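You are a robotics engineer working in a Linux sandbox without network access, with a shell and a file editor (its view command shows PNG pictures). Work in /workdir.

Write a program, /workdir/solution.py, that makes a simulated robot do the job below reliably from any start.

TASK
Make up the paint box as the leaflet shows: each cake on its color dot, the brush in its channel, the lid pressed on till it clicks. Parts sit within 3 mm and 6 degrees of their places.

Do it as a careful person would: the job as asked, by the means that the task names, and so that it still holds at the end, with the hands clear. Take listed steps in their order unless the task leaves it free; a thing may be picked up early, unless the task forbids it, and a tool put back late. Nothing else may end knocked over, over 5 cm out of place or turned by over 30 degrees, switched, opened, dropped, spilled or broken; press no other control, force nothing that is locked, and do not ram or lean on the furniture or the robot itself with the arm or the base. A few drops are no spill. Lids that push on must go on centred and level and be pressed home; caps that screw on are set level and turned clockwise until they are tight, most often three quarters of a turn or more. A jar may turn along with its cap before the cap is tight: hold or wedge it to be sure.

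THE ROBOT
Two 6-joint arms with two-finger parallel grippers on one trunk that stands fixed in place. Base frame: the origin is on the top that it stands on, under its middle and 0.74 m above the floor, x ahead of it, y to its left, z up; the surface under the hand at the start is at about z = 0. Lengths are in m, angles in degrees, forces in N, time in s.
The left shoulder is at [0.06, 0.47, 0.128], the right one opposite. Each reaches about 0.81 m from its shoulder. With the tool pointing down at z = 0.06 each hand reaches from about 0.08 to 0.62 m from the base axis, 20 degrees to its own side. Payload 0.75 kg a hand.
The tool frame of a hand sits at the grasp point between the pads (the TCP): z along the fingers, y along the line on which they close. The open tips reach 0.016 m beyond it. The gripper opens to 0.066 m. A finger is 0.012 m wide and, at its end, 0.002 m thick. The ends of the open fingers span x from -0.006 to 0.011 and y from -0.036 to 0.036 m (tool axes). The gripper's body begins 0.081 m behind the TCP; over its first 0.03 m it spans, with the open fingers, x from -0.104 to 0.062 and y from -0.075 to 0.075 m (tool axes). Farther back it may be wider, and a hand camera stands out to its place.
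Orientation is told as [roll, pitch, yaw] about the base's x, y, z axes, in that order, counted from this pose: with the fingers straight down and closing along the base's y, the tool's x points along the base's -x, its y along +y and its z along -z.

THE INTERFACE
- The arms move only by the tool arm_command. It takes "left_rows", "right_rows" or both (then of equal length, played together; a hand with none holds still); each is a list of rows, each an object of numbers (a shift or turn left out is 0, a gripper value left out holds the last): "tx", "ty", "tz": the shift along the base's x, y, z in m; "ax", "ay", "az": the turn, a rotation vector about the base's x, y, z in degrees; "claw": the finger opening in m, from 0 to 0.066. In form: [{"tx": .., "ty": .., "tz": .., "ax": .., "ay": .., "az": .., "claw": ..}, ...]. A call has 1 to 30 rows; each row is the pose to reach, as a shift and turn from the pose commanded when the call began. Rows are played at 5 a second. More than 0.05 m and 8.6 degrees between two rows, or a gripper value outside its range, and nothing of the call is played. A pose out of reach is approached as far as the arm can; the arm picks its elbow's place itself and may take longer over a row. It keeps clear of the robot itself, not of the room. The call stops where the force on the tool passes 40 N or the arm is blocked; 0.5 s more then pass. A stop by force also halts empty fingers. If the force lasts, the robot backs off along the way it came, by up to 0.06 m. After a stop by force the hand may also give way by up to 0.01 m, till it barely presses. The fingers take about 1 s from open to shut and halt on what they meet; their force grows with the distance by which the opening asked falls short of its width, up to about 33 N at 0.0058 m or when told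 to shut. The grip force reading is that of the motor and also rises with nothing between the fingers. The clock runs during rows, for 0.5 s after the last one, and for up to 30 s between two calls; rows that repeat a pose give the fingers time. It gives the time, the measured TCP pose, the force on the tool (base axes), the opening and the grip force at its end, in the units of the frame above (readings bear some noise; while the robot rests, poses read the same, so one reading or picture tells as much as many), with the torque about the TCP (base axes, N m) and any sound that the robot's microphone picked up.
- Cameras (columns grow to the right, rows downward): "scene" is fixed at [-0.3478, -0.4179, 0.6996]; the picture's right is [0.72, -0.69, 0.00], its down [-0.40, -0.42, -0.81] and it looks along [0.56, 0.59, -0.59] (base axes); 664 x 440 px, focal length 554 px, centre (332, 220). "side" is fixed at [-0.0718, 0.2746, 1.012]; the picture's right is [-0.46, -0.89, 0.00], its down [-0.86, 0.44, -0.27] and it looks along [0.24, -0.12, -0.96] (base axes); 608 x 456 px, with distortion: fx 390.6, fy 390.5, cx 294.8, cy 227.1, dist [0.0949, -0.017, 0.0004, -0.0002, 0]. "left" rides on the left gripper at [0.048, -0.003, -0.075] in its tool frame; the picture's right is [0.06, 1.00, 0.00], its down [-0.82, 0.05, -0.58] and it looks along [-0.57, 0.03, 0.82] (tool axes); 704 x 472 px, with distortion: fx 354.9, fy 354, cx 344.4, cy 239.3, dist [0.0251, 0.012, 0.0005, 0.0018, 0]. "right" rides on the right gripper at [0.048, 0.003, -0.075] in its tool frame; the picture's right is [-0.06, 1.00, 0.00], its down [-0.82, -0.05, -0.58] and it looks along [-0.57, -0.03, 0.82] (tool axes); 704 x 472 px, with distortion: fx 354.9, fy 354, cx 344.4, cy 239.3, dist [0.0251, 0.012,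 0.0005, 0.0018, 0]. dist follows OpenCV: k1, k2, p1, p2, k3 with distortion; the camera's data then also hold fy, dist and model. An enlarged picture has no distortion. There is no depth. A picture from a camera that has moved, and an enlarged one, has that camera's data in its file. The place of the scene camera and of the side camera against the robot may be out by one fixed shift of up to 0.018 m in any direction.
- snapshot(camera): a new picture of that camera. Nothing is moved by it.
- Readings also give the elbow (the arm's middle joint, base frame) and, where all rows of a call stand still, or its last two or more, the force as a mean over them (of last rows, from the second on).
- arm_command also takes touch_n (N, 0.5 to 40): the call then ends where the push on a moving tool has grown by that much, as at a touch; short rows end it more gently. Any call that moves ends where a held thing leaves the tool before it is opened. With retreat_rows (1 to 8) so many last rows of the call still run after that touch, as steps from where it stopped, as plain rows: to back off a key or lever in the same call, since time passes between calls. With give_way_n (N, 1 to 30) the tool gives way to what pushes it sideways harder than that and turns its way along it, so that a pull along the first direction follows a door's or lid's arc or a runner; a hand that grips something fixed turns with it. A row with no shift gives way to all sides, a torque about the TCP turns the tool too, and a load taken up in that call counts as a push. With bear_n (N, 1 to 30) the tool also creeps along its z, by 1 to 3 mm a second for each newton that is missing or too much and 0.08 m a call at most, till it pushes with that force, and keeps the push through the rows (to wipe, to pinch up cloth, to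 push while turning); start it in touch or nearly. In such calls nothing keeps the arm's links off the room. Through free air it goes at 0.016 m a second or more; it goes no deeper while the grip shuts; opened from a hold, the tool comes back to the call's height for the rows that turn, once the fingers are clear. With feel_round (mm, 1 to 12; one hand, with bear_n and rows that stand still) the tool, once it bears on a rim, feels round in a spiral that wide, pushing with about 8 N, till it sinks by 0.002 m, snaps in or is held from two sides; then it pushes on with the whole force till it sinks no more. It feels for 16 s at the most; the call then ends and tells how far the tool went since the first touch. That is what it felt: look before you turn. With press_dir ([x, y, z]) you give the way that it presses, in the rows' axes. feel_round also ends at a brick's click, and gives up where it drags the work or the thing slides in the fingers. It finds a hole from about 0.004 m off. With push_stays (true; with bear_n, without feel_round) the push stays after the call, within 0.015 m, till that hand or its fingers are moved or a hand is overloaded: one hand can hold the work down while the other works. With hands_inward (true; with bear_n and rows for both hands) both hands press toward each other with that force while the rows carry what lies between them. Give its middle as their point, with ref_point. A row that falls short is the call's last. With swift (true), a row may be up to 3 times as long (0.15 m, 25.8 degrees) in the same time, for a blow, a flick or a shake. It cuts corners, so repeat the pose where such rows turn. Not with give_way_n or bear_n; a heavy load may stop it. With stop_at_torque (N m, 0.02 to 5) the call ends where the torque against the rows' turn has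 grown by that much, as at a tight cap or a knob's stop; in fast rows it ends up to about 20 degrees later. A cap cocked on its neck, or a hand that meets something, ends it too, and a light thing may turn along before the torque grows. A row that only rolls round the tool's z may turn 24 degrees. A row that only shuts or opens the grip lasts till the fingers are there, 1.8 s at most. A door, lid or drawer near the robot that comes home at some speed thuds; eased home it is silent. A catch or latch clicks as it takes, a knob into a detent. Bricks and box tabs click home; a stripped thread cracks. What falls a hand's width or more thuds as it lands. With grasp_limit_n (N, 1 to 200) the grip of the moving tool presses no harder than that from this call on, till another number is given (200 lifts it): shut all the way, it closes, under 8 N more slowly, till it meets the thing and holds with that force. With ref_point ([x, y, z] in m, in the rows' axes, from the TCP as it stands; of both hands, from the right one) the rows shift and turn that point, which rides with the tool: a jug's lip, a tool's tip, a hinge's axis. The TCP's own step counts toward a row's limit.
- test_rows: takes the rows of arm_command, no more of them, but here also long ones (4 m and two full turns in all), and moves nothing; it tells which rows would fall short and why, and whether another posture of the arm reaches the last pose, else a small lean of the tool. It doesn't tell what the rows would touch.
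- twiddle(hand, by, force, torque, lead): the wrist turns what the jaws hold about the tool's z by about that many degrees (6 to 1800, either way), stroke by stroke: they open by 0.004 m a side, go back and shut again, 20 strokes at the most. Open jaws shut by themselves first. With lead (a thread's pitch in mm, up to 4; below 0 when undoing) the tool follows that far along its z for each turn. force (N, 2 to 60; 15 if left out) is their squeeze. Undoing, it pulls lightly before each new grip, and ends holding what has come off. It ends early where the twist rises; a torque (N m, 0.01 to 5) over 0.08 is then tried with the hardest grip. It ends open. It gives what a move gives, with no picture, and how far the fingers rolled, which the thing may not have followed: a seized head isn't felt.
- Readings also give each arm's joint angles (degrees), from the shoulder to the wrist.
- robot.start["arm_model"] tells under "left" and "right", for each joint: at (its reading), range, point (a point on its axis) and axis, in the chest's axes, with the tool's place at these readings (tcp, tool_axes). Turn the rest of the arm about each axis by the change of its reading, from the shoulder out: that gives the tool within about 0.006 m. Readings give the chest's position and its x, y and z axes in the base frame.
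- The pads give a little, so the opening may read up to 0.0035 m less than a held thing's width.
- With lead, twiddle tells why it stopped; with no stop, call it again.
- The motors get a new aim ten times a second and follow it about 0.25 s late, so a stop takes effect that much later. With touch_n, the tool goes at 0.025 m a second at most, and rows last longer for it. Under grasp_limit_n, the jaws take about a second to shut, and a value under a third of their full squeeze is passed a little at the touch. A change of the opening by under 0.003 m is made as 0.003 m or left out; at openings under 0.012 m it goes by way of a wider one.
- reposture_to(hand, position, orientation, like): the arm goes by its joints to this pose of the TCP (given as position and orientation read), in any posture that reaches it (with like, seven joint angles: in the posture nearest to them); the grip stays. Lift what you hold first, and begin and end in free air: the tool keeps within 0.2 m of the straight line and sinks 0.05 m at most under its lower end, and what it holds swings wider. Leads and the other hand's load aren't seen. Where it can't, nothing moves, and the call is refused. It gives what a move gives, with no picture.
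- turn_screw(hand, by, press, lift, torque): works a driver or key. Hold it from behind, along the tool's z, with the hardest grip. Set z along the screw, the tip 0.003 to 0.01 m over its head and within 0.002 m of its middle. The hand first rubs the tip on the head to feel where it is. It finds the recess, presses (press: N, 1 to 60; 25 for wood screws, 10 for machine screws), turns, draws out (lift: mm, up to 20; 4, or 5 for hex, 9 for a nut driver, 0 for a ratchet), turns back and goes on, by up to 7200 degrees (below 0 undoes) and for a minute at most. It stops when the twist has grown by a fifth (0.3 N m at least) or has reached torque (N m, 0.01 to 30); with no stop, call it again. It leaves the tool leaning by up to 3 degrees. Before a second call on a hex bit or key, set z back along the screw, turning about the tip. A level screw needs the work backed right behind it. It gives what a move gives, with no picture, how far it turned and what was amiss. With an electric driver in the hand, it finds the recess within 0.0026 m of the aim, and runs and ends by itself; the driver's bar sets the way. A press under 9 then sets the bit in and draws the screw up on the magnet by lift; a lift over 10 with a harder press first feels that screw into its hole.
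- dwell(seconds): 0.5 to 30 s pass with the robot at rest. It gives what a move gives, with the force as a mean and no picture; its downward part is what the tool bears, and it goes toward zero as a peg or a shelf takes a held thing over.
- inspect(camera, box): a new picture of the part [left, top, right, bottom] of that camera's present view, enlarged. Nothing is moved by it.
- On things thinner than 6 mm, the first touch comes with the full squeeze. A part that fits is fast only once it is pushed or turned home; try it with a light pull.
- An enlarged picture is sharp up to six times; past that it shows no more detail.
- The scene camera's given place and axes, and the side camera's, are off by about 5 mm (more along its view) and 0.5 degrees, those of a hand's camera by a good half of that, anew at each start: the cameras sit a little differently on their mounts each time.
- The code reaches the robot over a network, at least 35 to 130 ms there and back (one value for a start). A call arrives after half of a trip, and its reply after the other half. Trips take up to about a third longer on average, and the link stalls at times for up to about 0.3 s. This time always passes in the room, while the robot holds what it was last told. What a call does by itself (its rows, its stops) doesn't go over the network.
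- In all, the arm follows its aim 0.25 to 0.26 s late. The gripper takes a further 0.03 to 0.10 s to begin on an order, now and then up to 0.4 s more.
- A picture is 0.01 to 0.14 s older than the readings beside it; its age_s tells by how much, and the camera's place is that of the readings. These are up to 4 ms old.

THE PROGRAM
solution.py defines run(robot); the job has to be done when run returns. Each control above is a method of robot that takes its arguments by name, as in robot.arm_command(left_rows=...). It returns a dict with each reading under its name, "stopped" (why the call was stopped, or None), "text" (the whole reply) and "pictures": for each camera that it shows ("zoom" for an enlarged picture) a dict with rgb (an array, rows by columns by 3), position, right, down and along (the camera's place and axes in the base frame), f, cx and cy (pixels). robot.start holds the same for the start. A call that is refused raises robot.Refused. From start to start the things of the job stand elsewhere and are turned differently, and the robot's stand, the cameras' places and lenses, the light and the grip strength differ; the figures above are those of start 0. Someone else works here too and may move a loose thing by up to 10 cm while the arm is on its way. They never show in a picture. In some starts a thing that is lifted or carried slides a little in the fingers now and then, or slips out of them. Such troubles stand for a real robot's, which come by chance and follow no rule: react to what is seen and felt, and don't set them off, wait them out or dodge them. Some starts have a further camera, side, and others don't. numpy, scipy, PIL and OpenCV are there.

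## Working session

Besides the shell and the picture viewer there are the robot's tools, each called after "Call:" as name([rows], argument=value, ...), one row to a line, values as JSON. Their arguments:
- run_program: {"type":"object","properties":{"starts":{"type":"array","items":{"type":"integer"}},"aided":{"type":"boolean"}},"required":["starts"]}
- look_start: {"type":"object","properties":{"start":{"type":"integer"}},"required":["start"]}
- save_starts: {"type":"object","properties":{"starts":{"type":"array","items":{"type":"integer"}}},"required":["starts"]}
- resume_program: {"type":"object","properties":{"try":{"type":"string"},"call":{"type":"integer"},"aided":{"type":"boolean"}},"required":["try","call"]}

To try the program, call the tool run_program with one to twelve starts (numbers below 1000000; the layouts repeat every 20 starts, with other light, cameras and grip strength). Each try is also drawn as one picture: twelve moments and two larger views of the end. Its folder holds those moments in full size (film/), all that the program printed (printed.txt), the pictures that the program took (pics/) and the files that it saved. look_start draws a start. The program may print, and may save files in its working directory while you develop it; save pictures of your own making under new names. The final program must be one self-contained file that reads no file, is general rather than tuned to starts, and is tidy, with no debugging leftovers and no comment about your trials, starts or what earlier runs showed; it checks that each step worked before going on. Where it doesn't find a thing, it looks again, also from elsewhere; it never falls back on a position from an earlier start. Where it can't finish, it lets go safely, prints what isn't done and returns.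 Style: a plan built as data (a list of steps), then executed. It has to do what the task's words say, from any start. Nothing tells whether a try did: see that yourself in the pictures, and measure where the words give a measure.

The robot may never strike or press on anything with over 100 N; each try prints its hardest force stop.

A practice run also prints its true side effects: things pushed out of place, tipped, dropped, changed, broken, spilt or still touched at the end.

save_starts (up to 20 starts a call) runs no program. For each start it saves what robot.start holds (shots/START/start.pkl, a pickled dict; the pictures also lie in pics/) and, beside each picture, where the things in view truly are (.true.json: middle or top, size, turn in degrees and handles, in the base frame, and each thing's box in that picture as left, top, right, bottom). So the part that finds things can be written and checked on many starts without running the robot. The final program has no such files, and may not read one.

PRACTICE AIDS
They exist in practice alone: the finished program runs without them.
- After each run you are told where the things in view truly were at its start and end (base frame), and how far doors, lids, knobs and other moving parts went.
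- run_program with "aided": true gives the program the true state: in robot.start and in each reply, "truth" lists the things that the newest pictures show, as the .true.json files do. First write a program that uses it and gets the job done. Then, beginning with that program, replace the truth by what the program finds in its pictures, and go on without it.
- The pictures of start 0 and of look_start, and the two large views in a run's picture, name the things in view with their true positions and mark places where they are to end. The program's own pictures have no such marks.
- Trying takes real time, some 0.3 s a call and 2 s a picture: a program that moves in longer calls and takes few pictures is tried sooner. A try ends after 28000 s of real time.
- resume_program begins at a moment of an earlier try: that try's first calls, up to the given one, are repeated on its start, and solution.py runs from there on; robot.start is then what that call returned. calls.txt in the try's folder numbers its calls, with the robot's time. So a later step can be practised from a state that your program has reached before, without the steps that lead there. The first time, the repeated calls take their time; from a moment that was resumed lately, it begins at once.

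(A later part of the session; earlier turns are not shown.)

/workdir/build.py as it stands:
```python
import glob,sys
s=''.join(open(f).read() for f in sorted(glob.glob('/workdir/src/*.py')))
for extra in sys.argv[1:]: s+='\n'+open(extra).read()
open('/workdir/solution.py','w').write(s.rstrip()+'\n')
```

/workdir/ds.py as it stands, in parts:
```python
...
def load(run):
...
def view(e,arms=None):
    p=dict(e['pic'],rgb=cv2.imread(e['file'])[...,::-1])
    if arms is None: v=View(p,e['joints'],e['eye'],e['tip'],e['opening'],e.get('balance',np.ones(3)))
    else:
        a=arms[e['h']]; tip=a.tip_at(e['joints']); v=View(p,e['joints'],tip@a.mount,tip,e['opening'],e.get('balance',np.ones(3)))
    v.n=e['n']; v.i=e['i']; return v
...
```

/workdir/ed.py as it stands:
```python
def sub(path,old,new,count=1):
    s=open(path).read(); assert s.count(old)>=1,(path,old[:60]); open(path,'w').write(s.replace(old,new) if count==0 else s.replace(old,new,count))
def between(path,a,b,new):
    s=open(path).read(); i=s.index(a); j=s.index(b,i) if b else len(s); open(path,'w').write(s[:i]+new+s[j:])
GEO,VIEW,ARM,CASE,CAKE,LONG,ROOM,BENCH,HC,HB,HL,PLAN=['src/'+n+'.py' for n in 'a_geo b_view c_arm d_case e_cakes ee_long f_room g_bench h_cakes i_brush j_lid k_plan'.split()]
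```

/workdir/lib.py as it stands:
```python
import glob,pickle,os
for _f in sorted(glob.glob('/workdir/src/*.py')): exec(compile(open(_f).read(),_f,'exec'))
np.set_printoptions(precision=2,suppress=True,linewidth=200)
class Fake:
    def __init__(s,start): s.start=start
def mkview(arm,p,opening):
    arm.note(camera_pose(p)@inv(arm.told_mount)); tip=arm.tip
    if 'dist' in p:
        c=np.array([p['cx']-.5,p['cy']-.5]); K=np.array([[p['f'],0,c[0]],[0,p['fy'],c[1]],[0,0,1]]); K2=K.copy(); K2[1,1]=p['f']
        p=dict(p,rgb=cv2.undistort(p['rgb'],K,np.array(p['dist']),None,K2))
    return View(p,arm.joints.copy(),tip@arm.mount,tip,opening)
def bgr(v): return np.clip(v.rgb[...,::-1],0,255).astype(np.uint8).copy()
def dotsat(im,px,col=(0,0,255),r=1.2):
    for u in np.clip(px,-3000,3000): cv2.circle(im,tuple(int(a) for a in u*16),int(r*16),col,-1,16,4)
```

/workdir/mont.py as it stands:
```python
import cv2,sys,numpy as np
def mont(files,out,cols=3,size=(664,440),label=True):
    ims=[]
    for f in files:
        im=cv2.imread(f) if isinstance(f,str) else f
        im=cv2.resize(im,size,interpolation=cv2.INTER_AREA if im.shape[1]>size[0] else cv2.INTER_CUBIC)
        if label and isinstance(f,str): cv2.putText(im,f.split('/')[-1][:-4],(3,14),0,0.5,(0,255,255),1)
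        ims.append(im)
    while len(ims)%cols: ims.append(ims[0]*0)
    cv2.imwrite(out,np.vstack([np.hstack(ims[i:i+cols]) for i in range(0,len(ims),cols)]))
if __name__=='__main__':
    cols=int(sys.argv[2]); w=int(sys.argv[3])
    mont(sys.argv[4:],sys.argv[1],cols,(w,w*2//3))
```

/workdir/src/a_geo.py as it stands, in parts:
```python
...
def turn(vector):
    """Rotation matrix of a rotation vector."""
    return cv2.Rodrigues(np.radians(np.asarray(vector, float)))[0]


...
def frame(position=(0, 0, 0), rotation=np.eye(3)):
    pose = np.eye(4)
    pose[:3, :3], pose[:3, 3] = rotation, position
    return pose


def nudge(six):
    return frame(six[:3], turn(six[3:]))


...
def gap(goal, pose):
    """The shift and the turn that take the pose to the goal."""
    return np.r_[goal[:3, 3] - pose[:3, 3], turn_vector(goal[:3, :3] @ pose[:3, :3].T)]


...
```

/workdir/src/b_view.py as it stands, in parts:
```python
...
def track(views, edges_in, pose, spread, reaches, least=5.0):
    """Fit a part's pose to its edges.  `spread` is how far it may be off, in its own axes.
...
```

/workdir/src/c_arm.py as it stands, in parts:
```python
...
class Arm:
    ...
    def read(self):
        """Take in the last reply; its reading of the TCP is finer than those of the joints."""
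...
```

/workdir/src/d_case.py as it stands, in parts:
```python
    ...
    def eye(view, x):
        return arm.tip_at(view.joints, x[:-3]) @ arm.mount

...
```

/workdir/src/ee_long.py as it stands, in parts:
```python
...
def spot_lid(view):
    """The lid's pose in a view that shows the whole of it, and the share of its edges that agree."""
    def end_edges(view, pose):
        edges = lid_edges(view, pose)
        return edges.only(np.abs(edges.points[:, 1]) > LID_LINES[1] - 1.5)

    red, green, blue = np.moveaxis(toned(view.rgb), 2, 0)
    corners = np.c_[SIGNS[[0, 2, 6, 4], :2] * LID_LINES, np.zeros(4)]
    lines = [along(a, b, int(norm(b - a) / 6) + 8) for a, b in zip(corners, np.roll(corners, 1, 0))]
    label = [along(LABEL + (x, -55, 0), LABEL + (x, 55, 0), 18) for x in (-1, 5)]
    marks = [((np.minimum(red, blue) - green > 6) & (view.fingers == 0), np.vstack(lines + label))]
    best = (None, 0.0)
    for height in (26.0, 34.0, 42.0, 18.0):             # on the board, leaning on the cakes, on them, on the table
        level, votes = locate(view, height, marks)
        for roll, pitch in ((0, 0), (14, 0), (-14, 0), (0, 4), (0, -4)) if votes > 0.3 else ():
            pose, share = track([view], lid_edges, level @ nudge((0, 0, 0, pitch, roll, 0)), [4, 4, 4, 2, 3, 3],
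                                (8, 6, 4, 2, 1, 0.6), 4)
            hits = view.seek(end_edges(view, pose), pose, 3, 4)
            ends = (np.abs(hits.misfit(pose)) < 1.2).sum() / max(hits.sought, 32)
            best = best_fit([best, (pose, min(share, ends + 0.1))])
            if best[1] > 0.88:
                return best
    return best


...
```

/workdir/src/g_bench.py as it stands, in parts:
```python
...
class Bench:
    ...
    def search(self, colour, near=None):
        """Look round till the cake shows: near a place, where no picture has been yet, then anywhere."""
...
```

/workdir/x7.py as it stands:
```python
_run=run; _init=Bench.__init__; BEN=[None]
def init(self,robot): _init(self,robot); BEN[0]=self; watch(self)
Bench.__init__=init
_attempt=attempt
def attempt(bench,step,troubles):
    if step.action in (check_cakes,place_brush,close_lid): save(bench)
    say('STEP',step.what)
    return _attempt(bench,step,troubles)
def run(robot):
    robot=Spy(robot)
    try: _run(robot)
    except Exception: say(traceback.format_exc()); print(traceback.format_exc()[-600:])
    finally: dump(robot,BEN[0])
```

Call:
run_program(starts=[202,204], aided=true)

```text
start 202: the program ran to its end; ended at 1041 s after 842 calls; force stops 0; side effects: none; picture: runs/041_start202/film.png
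truly, at the start (base frame, m): paint cake middle [0.269, 0.348, 0.007], turned 148.0 degrees; paint cake middle [0.216, -0.242, 0.016], turned 11.0 degrees; paint cake middle [0.316, 0.187, 0.016], turned -174.0 degrees; paint cake middle [0.274, -0.31, 0.016], turned -149.0 degrees; paint cake middle [0.388, -0.3, 0.016], turned 145.0 degrees; paint cake middle [0.201, 0.178, 0.016], turned -48.0 degrees; paint cake middle [0.172, -0.295, 0.01], turned 21.0 degrees; paint cake middle [0.417, 0.258, 0.012], turned -92.0 degrees; paint cake middle [0.343, -0.282, 0.016], turned 155.0 degrees; paint cake middle [0.355, 0.155, 0.016], turned 175.0 degrees; paint cake middle [0.348, 0.286, 0.007], turned 120.0 degrees; paint brush middle [0.202, -0.03, 0.022], turned -90.0 degrees; paint case lid middle [0.363, -0.03, 0.018], turned -90.0 degrees; paint case middle [0.272, -0.03, 0.013], turned -90.0 degrees; paint kit board middle [0.297, -0.03, 0.011], turned -90.0 degrees; paint box leaflet middle [0.567, -0.111, 0.133], turned -103.0 degrees
truly, at the end (base frame, m): paint cake middle [0.277, 0.082, 0.019], turned 90.0 degrees; paint cake middle [0.277, 0.058, 0.019], turned -90.0 degrees; paint cake middle [0.277, 0.034, 0.019], turned 90.0 degrees; paint cake middle [0.277, 0.01, 0.019], turned -90.0 degrees; paint cake middle [0.277, -0.015, 0.019], turned 90.0 degrees; paint cake middle [0.278, -0.039, 0.019], turned 91.0 degrees; paint cake middle [0.278, -0.062, 0.019], turned 90.0 degrees; paint cake middle [0.278, -0.086, 0.019], turned -89.0 degrees; paint cake middle [0.278, -0.11, 0.019], turned -90.0 degrees; paint cake middle [0.278, -0.134, 0.019], turned -89.0 degrees; paint cake middle [0.279, -0.158, 0.019], turned -90.0 degrees; paint brush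 middle [0.254, -0.039, 0.017], turned -90.0 degrees; paint case lid middle [0.271, -0.038, 0.021], turned -89.0 degrees; day cup middle [0.28, -0.403, 0.015], turned -90.0 degrees; day cup middle [0.21, -0.424, 0.015], turned -90.0 degrees; timer battery middle [0.36, -0.417, 0.029], turned -90.0 degrees
Trying to put the yellow cake on its dot: the right hand met something on its way down
Done: the cakes and the brush are in, and the lid has clicked shut.

start 204: the program ran to its end; ended at 948 s after 820 calls; force stops 0; side effects: none; picture: runs/041_start204/film.png
truly, at the start (base frame, m): paint cake middle [0.247, 0.368, 0.016], turned -146.0 degrees; paint cake middle [0.392, -0.173, 0.016], turned 1.0 degrees; paint cake middle [0.306, 0.387, 0.007], turned 67.0 degrees; paint cake middle [0.239, -0.245, 0.007], turned 84.0 degrees; paint cake middle [0.182, -0.081, 0.013], turned 90.0 degrees; paint cake middle [0.298, 0.237, 0.016], turned 180.0 degrees; paint cake middle [0.176, -0.209, 0.012], turned -149.0 degrees; paint cake middle [0.353, 0.269, 0.016], turned -120.0 degrees; paint cake middle [0.294, -0.162, 0.016], turned -44.0 degrees; paint cake middle [0.193, 0.217, 0.016], turned 46.0 degrees; paint cake middle [0.288, 0.283, 0.016], turned -71.0 degrees; paint brush middle [0.202, 0.07, 0.022], turned -90.0 degrees; paint case lid middle [0.363, 0.07, 0.018], turned -90.0 degrees; paint kit board middle [0.297, 0.07, 0.011], turned -90.0 degrees; paint case middle [0.272, 0.07, 0.013], turned -90.0 degrees; paint box leaflet middle [0.524, 0.135, 0.133], turned -90.0 degrees
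truly, at the end (base frame, m): paint cake middle [0.277, 0.204, 0.019], turned 90.0 degrees; paint cake middle [0.277, 0.18, 0.019], turned 90.0 degrees; paint cake middle [0.277, 0.156, 0.019], turned -90.0 degrees; paint cake middle [0.277, 0.131, 0.019], turned -90.0 degrees; paint cake middle [0.277, 0.108, 0.019], turned -90.0 degrees; paint cake middle [0.278, 0.084, 0.019], turned 90.0 degrees; paint cake middle [0.278, 0.06, 0.019], turned 90.0 degrees; paint cake middle [0.278, 0.036, 0.019], turned 91.0 degrees; paint cake middle [0.278, 0.012, 0.019], turned 90.0 degrees; paint cake middle [0.278, -0.012, 0.019], turned -90.0 degrees; paint cake middle [0.278, -0.036, 0.019], turned 90.0 degrees; paint brush middle [0.254, 0.084, 0.017], turned -90.0 degrees; paint case lid middle [0.271, 0.084, 0.021], turned -90.0 degrees; day cup middle [0.21, -0.397, 0.015], turned -90.0 degrees; day cup middle [0.28, -0.375, 0.015], turned -90.0 degrees; day cup middle [0.21, -0.324, 0.015], turned -90.0 degrees
Trying to put the yellow cake on its dot: the right hand met something on its way down
Trying to press the lid on till it clicks: the left hand was stopped: stopped in row 5 (left hand): the held thing left the tool; the commanded pose is now the measured one
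Done: the cakes and the brush are in, and the lid has clicked shut.
```

```bash
cd /workdir && for s in 202 204; do echo == $s; grep -B9 -A24 -m1 "TROUBLE" runs/041_start$s/log.txt | cut -c1-150; done; grep -B6 -A30 "TROUBLE press" runs/041_start204/log.txt | cut -c1-150
```

```text
== 202
 149| 37     lower 16.40 4.92 0.08 [0.10 -0.30 -0.10]
 150| 37     lower 5.00 0.20 -0.93 [1.00 1.40 0.10]
 150| 37   grasp off [0.12 0.21 0.73 1.62 -0.75 0.14] lean 0.01 reach 277.02
 151| 37   held 30.00
 153| 38   grip [-0.02 -0.08 -1.59] [0.11 -0.08 -0.36 -0.03 -0.06 0.05] 1.00
 154| 38   set down [339.17 0.93 15.50] lean 1.15 tilt 0.00
 158| 39   grip [0.05 -0.07 -1.76] [0.07 0.02 -0.17 -0.03 -0.05 0.06] 1.00
 159| 39     lower 20.03 6.01 10.82 [-4.70 -8.50 0.90]
 160| 39     lower 16.83 13.33 3.49 [-2.00 -3.70 5.40]
 160| 39 TROUBLE put the yellow cake on its dot the right hand met something on its way down
 164| 39   set down [227.10 -18.67 15.50] lean 1.21 tilt 0.00
 168| 40   grip [0.06 -0.07 -1.85] [0.01 -0.00 -0.08 -0.03 -0.04 0.05] 1.00
 169| 40     lower 23.73 7.12 1.01 [-1.70 -2.50 -0.90]
 170| 40     lower 8.13 2.44 -0.70 [-1.10 -2.50 -2.40]
 171| 40     lower 1.74 0.20 0.64 [0.10 2.20 0.40]
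 171| 40   down [-0.28 2.01 0.34]
 177| 41   find case [0.63 -0.14 -0.19 0.00 0.00 0.18] 1.00
 181| 42   find lid [362.64 -26.22 28.60 -0.53 4.04 179.40] 0.70
 187| 43   find lid [364.06 -23.18 24.34 -2.71 6.12 179.06] 0.71
 193| 44   find lid None 0.00
 199| 45   find lid None 0.00
 205| 46   find lid [363.26 -29.12 25.83 -0.05 -0.37 -0.22] 1.00
 209| 47   find brush [203.21 -28.15 21.37 0.02 0.00 -0.15] 1.00
 211| 47 yellow left [226.82 -16.63 15.92]
 215| 48   see yellow [226.50 -16.95 15.39] tilt 0.13 score [0.95]
 219| 49   see yellow [226.17 -16.39 15.83] tilt 0.02 score [0.70]
 221| 49     lower 16.24 4.87 -0.51 [1.20 -1.00 0.00]
 222| 49     lower 4.37 0.20 1.65 [-0.10 0.00 0.90]
 223| 49     lower 1.85 0.20 1.26 [-0.70 0.50 -0.20]
 224| 49     lower 1.46 0.20 0.46 [-0.10 0.90 -0.20]
 224| 49   grasp off [0.33 0.39 -0.66 -0.45 -0.42 -0.02] lean 0.15 reach 514.02
 225| 49   held 30.00
 227| 50   grip [-0.73 0.03 0.88] [-0.39 0.03 0.71 0.02 -0.05 -0.03] 0.97
 231| 51   grip [-0.23 0.05 2.49] [0.50 0.02 1.61 0.00 -0.01 -0.00] 0.98
== 204
 124| 33     lower 5.25 1.57 0.17 [-0.70 -0.10 -0.20]
 125| 33     lower 1.74 0.20 -0.15 [0.70 0.20 -0.40]
 125| 33   grasp off [0.24 -0.26 -0.05 0.58 -0.95 0.17] lean 0.12 reach 445.26
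 126| 33   held 30.00
 128| 34   grip [-0.21 -0.21 -0.19] [-0.44 -0.21 0.26 0.02 -0.01 -0.03] 0.97
 129| 34   set down [344.61 -2.10 15.50] lean 0.98 tilt 0.00
 134| 35   grip [-0.09 -0.21 -0.25] [0.12 -0.00 -0.07 0.01 -0.07 -0.02] 1.00
 135| 35     lower 23.69 7.11 10.07 [-1.80 -0.40 7.70]
 136| 35     lower 17.17 13.67 3.49 [-2.20 -3.40 4.90]
 136| 35 TROUBLE put the yellow cake on its dot the right hand met something on its way down
 140| 35   set down [228.61 -12.09 15.50] lean 0.91 tilt 0.00
 144| 36   grip [-0.04 -0.19 -0.38] [0.05 0.02 -0.13 0.01 -0.07 -0.01] 1.00
 145| 36     lower 24.82 7.45 1.35 [-1.50 -3.30 -1.20]
 146| 36     lower 8.79 2.64 1.66 [0.20 -0.70 -1.00]
 147| 36     lower 4.30 0.20 0.53 [-1.20 -1.80 0.80]
 147| 36   down [-0.22 1.04 0.23]
 155| 37   find case [0.08 0.14 -0.16 0.00 0.00 0.10] 1.00
 159| 38   find lid [364.86 71.06 25.68 -0.86 1.83 179.90] 0.69
 165| 39   find lid [365.27 68.23 26.87 -0.34 -0.60 -0.09] 0.94
 171| 40   find brush [204.24 67.94 20.72 0.02 -0.00 0.17] 0.98
 171| 40 yellow left [228.34 -11.02 15.86]
 175| 41   see yellow [228.55 -11.07 14.14] tilt 0.07 score [0.97]
 179| 42   see yellow [228.52 -11.18 14.18] tilt 0.12 score [0.96]
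 181| 42     lower 15.80 4.74 -1.16 [-1.10 2.80 -0.90]
 182| 42     lower 3.58 0.20 1.68 [1.20 -3.40 0.50]
 183| 42     lower 1.88 0.20 0.58 [0.00 -0.40 0.10]
 183| 42   grasp off [-0.16 0.07 -0.78 -0.75 -0.35 -0.19] lean 0.05 reach 509.68
 184| 42   held 30.00
 186| 43   grip [0.03 0.07 0.02] [-0.13 0.07 -0.27 0.03 -0.05 -0.05] 1.00
 190| 44   grip [-0.04 0.05 0.01] [-0.06 -0.01 -0.01 0.01 -0.02 -0.02] 1.00
 190| 44   case [0.07 0.20 0.08 0.00 0.00 -0.03] 0.83
 190| 44   hover [-1.00 1.00] [1.17 1.46 13.00]
 193| 44   near [2.46 3.34 4.35]
 194| 44   dipped [3.42 2.67 -3.66] [1.30 -0.20 -0.90]
 752|137     lower 15.31 4.59 2.10 [0.90 -0.20 0.60]
 753|137     lower 6.70 2.01 -2.28 [0.60 0.00 -0.30]
 754|137   grasp off [0.23 -0.31 0.09 -0.92 -0.70 0.04] lean 0.83 reach 504.10
 755|137   held 57.40
 757|138   grip lid [0.68 0.06 -0.14 0.04 0.14 -0.04] 1.00 57.40
 759|138    [arm_command] stopped in row 5 (left hand): the held thing left the tool; the commanded pose is now the measured one
 759|138 TROUBLE press the lid on till it clicks the left hand was stopped: stopped in row 5 (left hand): the held thing left the tool; the commanded 
 767|139   find case [-0.04 -0.04 0.15 0.00 0.00 0.07] 0.95
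 771|140   find case [-0.10 -0.32 -0.12 0.00 0.00 0.01] 0.95
 775|141   find lid [335.60 73.14 26.12 -0.08 -0.50 0.28] 0.95
 779|142   refit lid [0.22 0.46 0.41 0.25 0.15 0.01] 0.99
 779|142   refit lid [-0.08 -0.47 -0.55 -0.18 -0.26 0.02] 0.94
 781|142     lower 18.17 5.45 -2.46 [0.20 0.80 -0.10]
 783|142     lower 3.10 0.20 0.18 [-1.00 3.30 -0.50]
 785|142   grasp off [-0.23 1.03 0.01 -0.35 -0.42 0.12] lean 0.61 reach 483.21
 786|142   held 57.40
 788|143   grip lid [-0.40 0.06 -0.26 0.04 -0.21 -0.04] 0.96 57.40
 792|144   grip lid [-0.04 0.02 0.06 0.04 -0.02 0.03] 1.00 57.40
 792|144   case [0.39 0.29 -0.16 0.00 0.00 -0.08] 0.80
 792|144   hover [3.06 2.37 12.44]
 794|144   near [2.97 2.17 4.52]
 795|144   dipped [1.51 2.44 -3.29] [1.20 -2.00 0.00]
 796|144   slid [0.57 0.50] [-0.70 2.10 0.70]
 797|144   slid [0.05 -0.01] [-0.40 0.70 1.90]
 798|144   slid [-0.04 -0.29] [-1.40 1.40 -0.60]
 804|145   find case [-0.13 -0.56 0.13 0.00 0.00 0.07] 0.98
 804|145 LID [0.46 0.21 1.38 -0.03 -0.69 -0.10] 0.86
 808|145     lower 10.08 3.02 0.53 [-0.40 0.70 -0.80]
 810|145     lower 3.56 0.20 -0.41 [0.40 0.70 0.40]
 810|145   press 0 [0.84 -0.46 -4.29 0.16 0.09 0.13]
 811|145    [arm_command] heard: snap
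 811|145   pressed 10 [-0.58 2.30 0.76 1.16 0.69 0.16] [-1.30 1.40 10.40]
 816|146   find case [0.32 -0.47 0.01 0.00 0.00 -0.05] 0.99
 816|146 LID [0.19 0.02 0.11 -0.03 -0.94 -0.07] 0.85
 816|146 STEP take the hands clear
 820|146 END time 948.40
```

```bash
cd /workdir && cat ds.py; cat > t17.py <<'EOF'
exec(open('ds.py').read())
import time
ims=[]
for run,idx in (('runs/041_start202',(42,43,44,45,46)),('runs/041_start204',(38,39))):
    d,arms=load(run)
    for i in idx:
        v=view(d['log'][i]); t=time.time(); p,s=spot_lid(v)
        print(run,i,None if p is None else gap(p,np.eye(4)).round(1),round(s,2),round(time.time()-t,1))
        ims.append(cv2.resize(v.rgb.astype(np.uint8),(426,286)))
ims+=[np.zeros_like(ims[0])]*2
cv2.imwrite('v/lidviews.png',np.vstack([np.hstack(ims[i:i+3]) for i in (0,3,6)])[...,::-1])
EOF
python3 t17.py
```

```text
exec(open('/workdir/lib.py').read())
from mont import mont
def load(run):
    d=pickle.load(open(run+'/log.pkl','rb'))
    fs=sorted(glob.glob(run+'/pics/*_zoom.png'),key=lambda f:int(f.split('/')[-1].split('_')[0]))
    if len(fs)==len(d['log'])+1: fs=fs[1:]
    for i,(e,f) in enumerate(zip(d['log'],fs)): e['file']=f; e['i']=i
    if len(fs)!=len(d['log']): print('count mismatch',run,len(fs),len(d['log']))
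    arms={}
    if os.path.exists(run+'/gains.pkl'):
        G=pickle.load(open(run+'/gains.pkl','rb'))
        for e in d['log']: g=G[e['h']]*GREY; e['balance']=g/g.min()
    for n in d['cal'] if 'left' in d['start']['pictures'] and 'arm_model' in d['start'] else ():
        a=Arm(Fake(d['start']),n); a.mount,a.offsets,a.case=d['cal'][n][:3]
        if len(d['cal'][n])>3: a.base=d['cal'][n][3]
        arms[n]=a
    return d,arms
def view(e,arms=None):
    p=dict(e['pic'],rgb=cv2.imread(e['file'])[...,::-1])
    if arms is None: v=View(p,e['joints'],e['eye'],e['tip'],e['opening'],e.get('balance',np.ones(3)))
    else:
        a=arms[e['h']]; tip=a.tip_at(e['joints']); v=View(p,e['joints'],tip@a.mount,tip,e['opening'],e.get('balance',np.ones(3)))
    v.n=e['n']; v.i=e['i']; return v
RUNS=['runs/005_start20']+sorted(glob.glob('runs/006_*'))
def truth_of(e,arm,d):
    """true cake centres in this arm's frame, by colour (matched to the start list)"""
    T0=[t for t in d['start']['truth'] if t['name']=='paint cake']
    cy=[t for t in d['start']['truth'] if t['name']=='paint brush'][0]['centre'][1]*1000
    M=arm.case@inv(frame((272,cy,9)))
    now=[t for t in (e['truth'] or []) if t['name']=='paint cake']
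    out={}
    for c,t in zip(COLOURS,T0):
        if any(norm(np.subtract(u['centre'],t['centre']))<0.002 for u in now): out[c]=(carry(M,np.array(t['centre'])*1000),t)
    return out
def ortho(v,pose,xr,yr,k=5,z=0):
    """rows = x, cols = y of the pose's frame"""
    ys=np.arange(yr[0],yr[1],1/k); xs=np.arange(xr[0],xr[1],1/k)
    P=np.stack([*np.meshgrid(xs,ys,indexing='ij'),np.full((len(xs),len(ys)),z)],-1)
    px=v.project(carry(pose,P)); im=np.clip(v.sample(px),0,255).astype(np.uint8)[...,::-1].copy()
    im[((px<0)|(px>v.size-1)).any(-1)]=0
    return im
def ticks(im,xr,yr,k=5,step=10):
    for y in range(int(np.ceil(yr[0]/step))*step,int(yr[1]),step):
        u=int((y-yr[0])*k); cv2.line(im,(u,0),(u,8),(0,0,0)); cv2.putText(im,str(y),(u+2,18),0,.35,(0,0,0))
    for x in range(int(np.ceil(xr[0]/5))*5,int(xr[1]),5):
        u=int((x-xr[0])*k); cv2.line(im,(0,u),(8,u),(0,0,0)); cv2.putText(im,str(x),(10,u+3),0,.35,(0,0,0))
    return im
runs/041_start202 42 [362.6 -26.2  28.6  -0.5   4.  179.4] 0.7 1.7
runs/041_start202 43 [364.1 -23.2  24.3  -2.7   6.1 179.1] 0.71 1.7
runs/041_start202 44 None 0.0 1.4
runs/041_start202 45 None 0.0 1.4
runs/041_start202 46 [363.3 -29.1  25.8  -0.   -0.4  -0.2] 1.0 0.4
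runs/041_start204 38 [364.9  71.1  25.7  -0.9   1.8 179.9] 0.69 1.7
runs/041_start204 39 [365.3  68.2  26.9  -0.3  -0.6  -0.1] 0.94 0.4
```

View /workdir/v/lidviews.png

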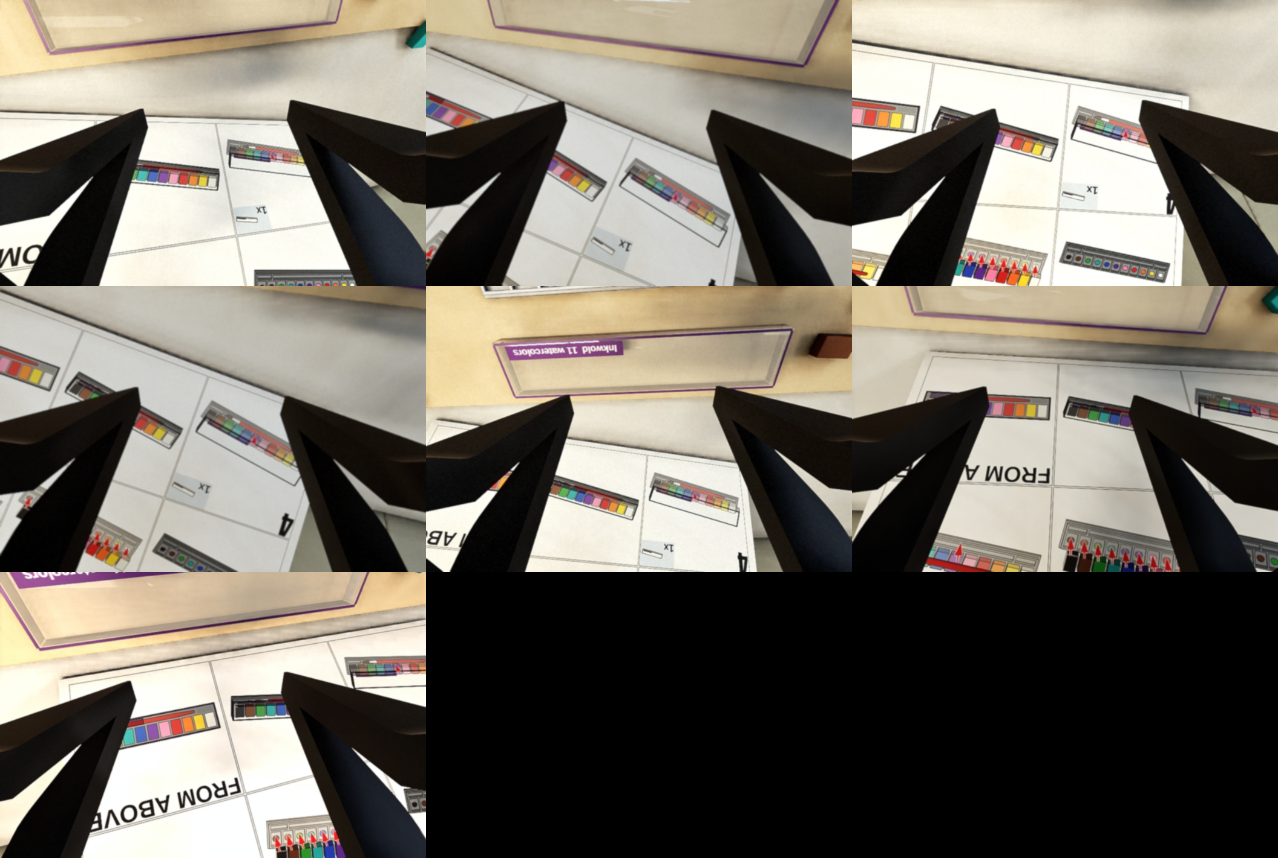

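```bash
cd /workdir && cat > /tmp/e3.py <<'EOF'
exec(open('ed.py').read())
sub(LONG,'''        for roll, pitch in ((0, 0), (14, 0), (-14, 0), (0, 4), (0, -4)) if votes > 0.3 else ():
            pose, share = track([view], lid_edges, level @ nudge((0, 0, 0, pitch, roll, 0)), [4, 4, 4, 2, 3, 3],
                                (8, 6, 4, 2, 1, 0.6), 4)
''','''        for tilt, yaw in itertools.product((0 * Y, Y * 14, Y * -14, X * 4, X * -4), (0, 180)) if votes > 0.3 else ():
            guess = level @ frame(rotation=turn(tilt) @ turn(Z * yaw))
            pose, share = track([view], lid_edges, guess, [4, 4, 4, 2, 3, 3], (8, 6, 4, 2, 1, 0.6), 4)
''')
EOF
python3 /tmp/e3.py && python3 build.py dev.py x7.py && python3 t17.py; cat > t18.py <<'EOF'
exec(open('ds.py').read())
import re,time
bad=0;n=0
for run in sorted(glob.glob('runs/03[0578]_*')+glob.glob('runs/04*')+glob.glob('runs/02[6-9]_*')):
    if not os.path.exists(run+'/log.txt'): continue
    L=[(int(re.match(r'\s*\d+\|\s*(\d+)',l)[1]),l) for l in open(run+'/log.txt') if 'find lid' in l]
    d,arms=load(run)
    for i,l in L:
        p,s=spot_lid(view(d['log'][i])); n+=1
        m=re.search(r'\[(.*)\] ([\d.]+)',l)
        if m is None or p is None:
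            if (m is None)!=(p is None): print(run,l.strip(),p is None,s)
            continue
        old=np.array(m[1].split(),float); new=gap(p,np.eye(4))
        if np.abs(old-new).max()>1.5 or abs(float(m[2])-s)>0.06: print(run,l.strip(),new.round(1),round(s,2),flush=True)
print(n)
EOF
time python3 t18.py
```

```text
runs/041_start202 42 [363.  -28.9  26.2  -0.3  -0.3  -0.2] 0.85 1.9
runs/041_start202 43 [363.6 -28.6  27.4  -0.2  -0.8  -0.2] 0.91 0.4
runs/041_start202 44 None 0.0 1.4
runs/041_start202 45 None 0.0 1.4
runs/041_start202 46 [363.3 -29.1  25.8  -0.   -0.4  -0.2] 1.0 0.4
runs/041_start204 38 [364.9  69.8  25.8  -0.4  -0.1   0. ] 0.85 1.9
runs/041_start204 39 [365.3  68.2  26.9  -0.3  -0.6  -0.1] 0.94 0.4
runs/041_start202 181| 42   find lid [362.64 -26.22 28.60 -0.53 4.04 179.40] 0.70 [363.  -28.9  26.2  -0.3  -0.3  -0.2] 0.85
runs/041_start202 187| 43   find lid [364.06 -23.18 24.34 -2.71 6.12 179.06] 0.71 [363.6 -28.6  27.4  -0.2  -0.8  -0.2] 0.91
runs/041_start204 159| 38   find lid [364.86 71.06 25.68 -0.86 1.83 179.90] 0.69 [364.9  69.8  25.8  -0.4  -0.1   0. ] 0.85
91
real	0m48.146s
user	0m47.487s
sys	0m0.716s
```

```bash
cd /workdir && python3 final.py && cp solution.py old/final_042.py && wc -l solution.py
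```

```text
once: ['run', 'numpy']
undefined: set()
2095 lines; long: []
2095 solution.py
```

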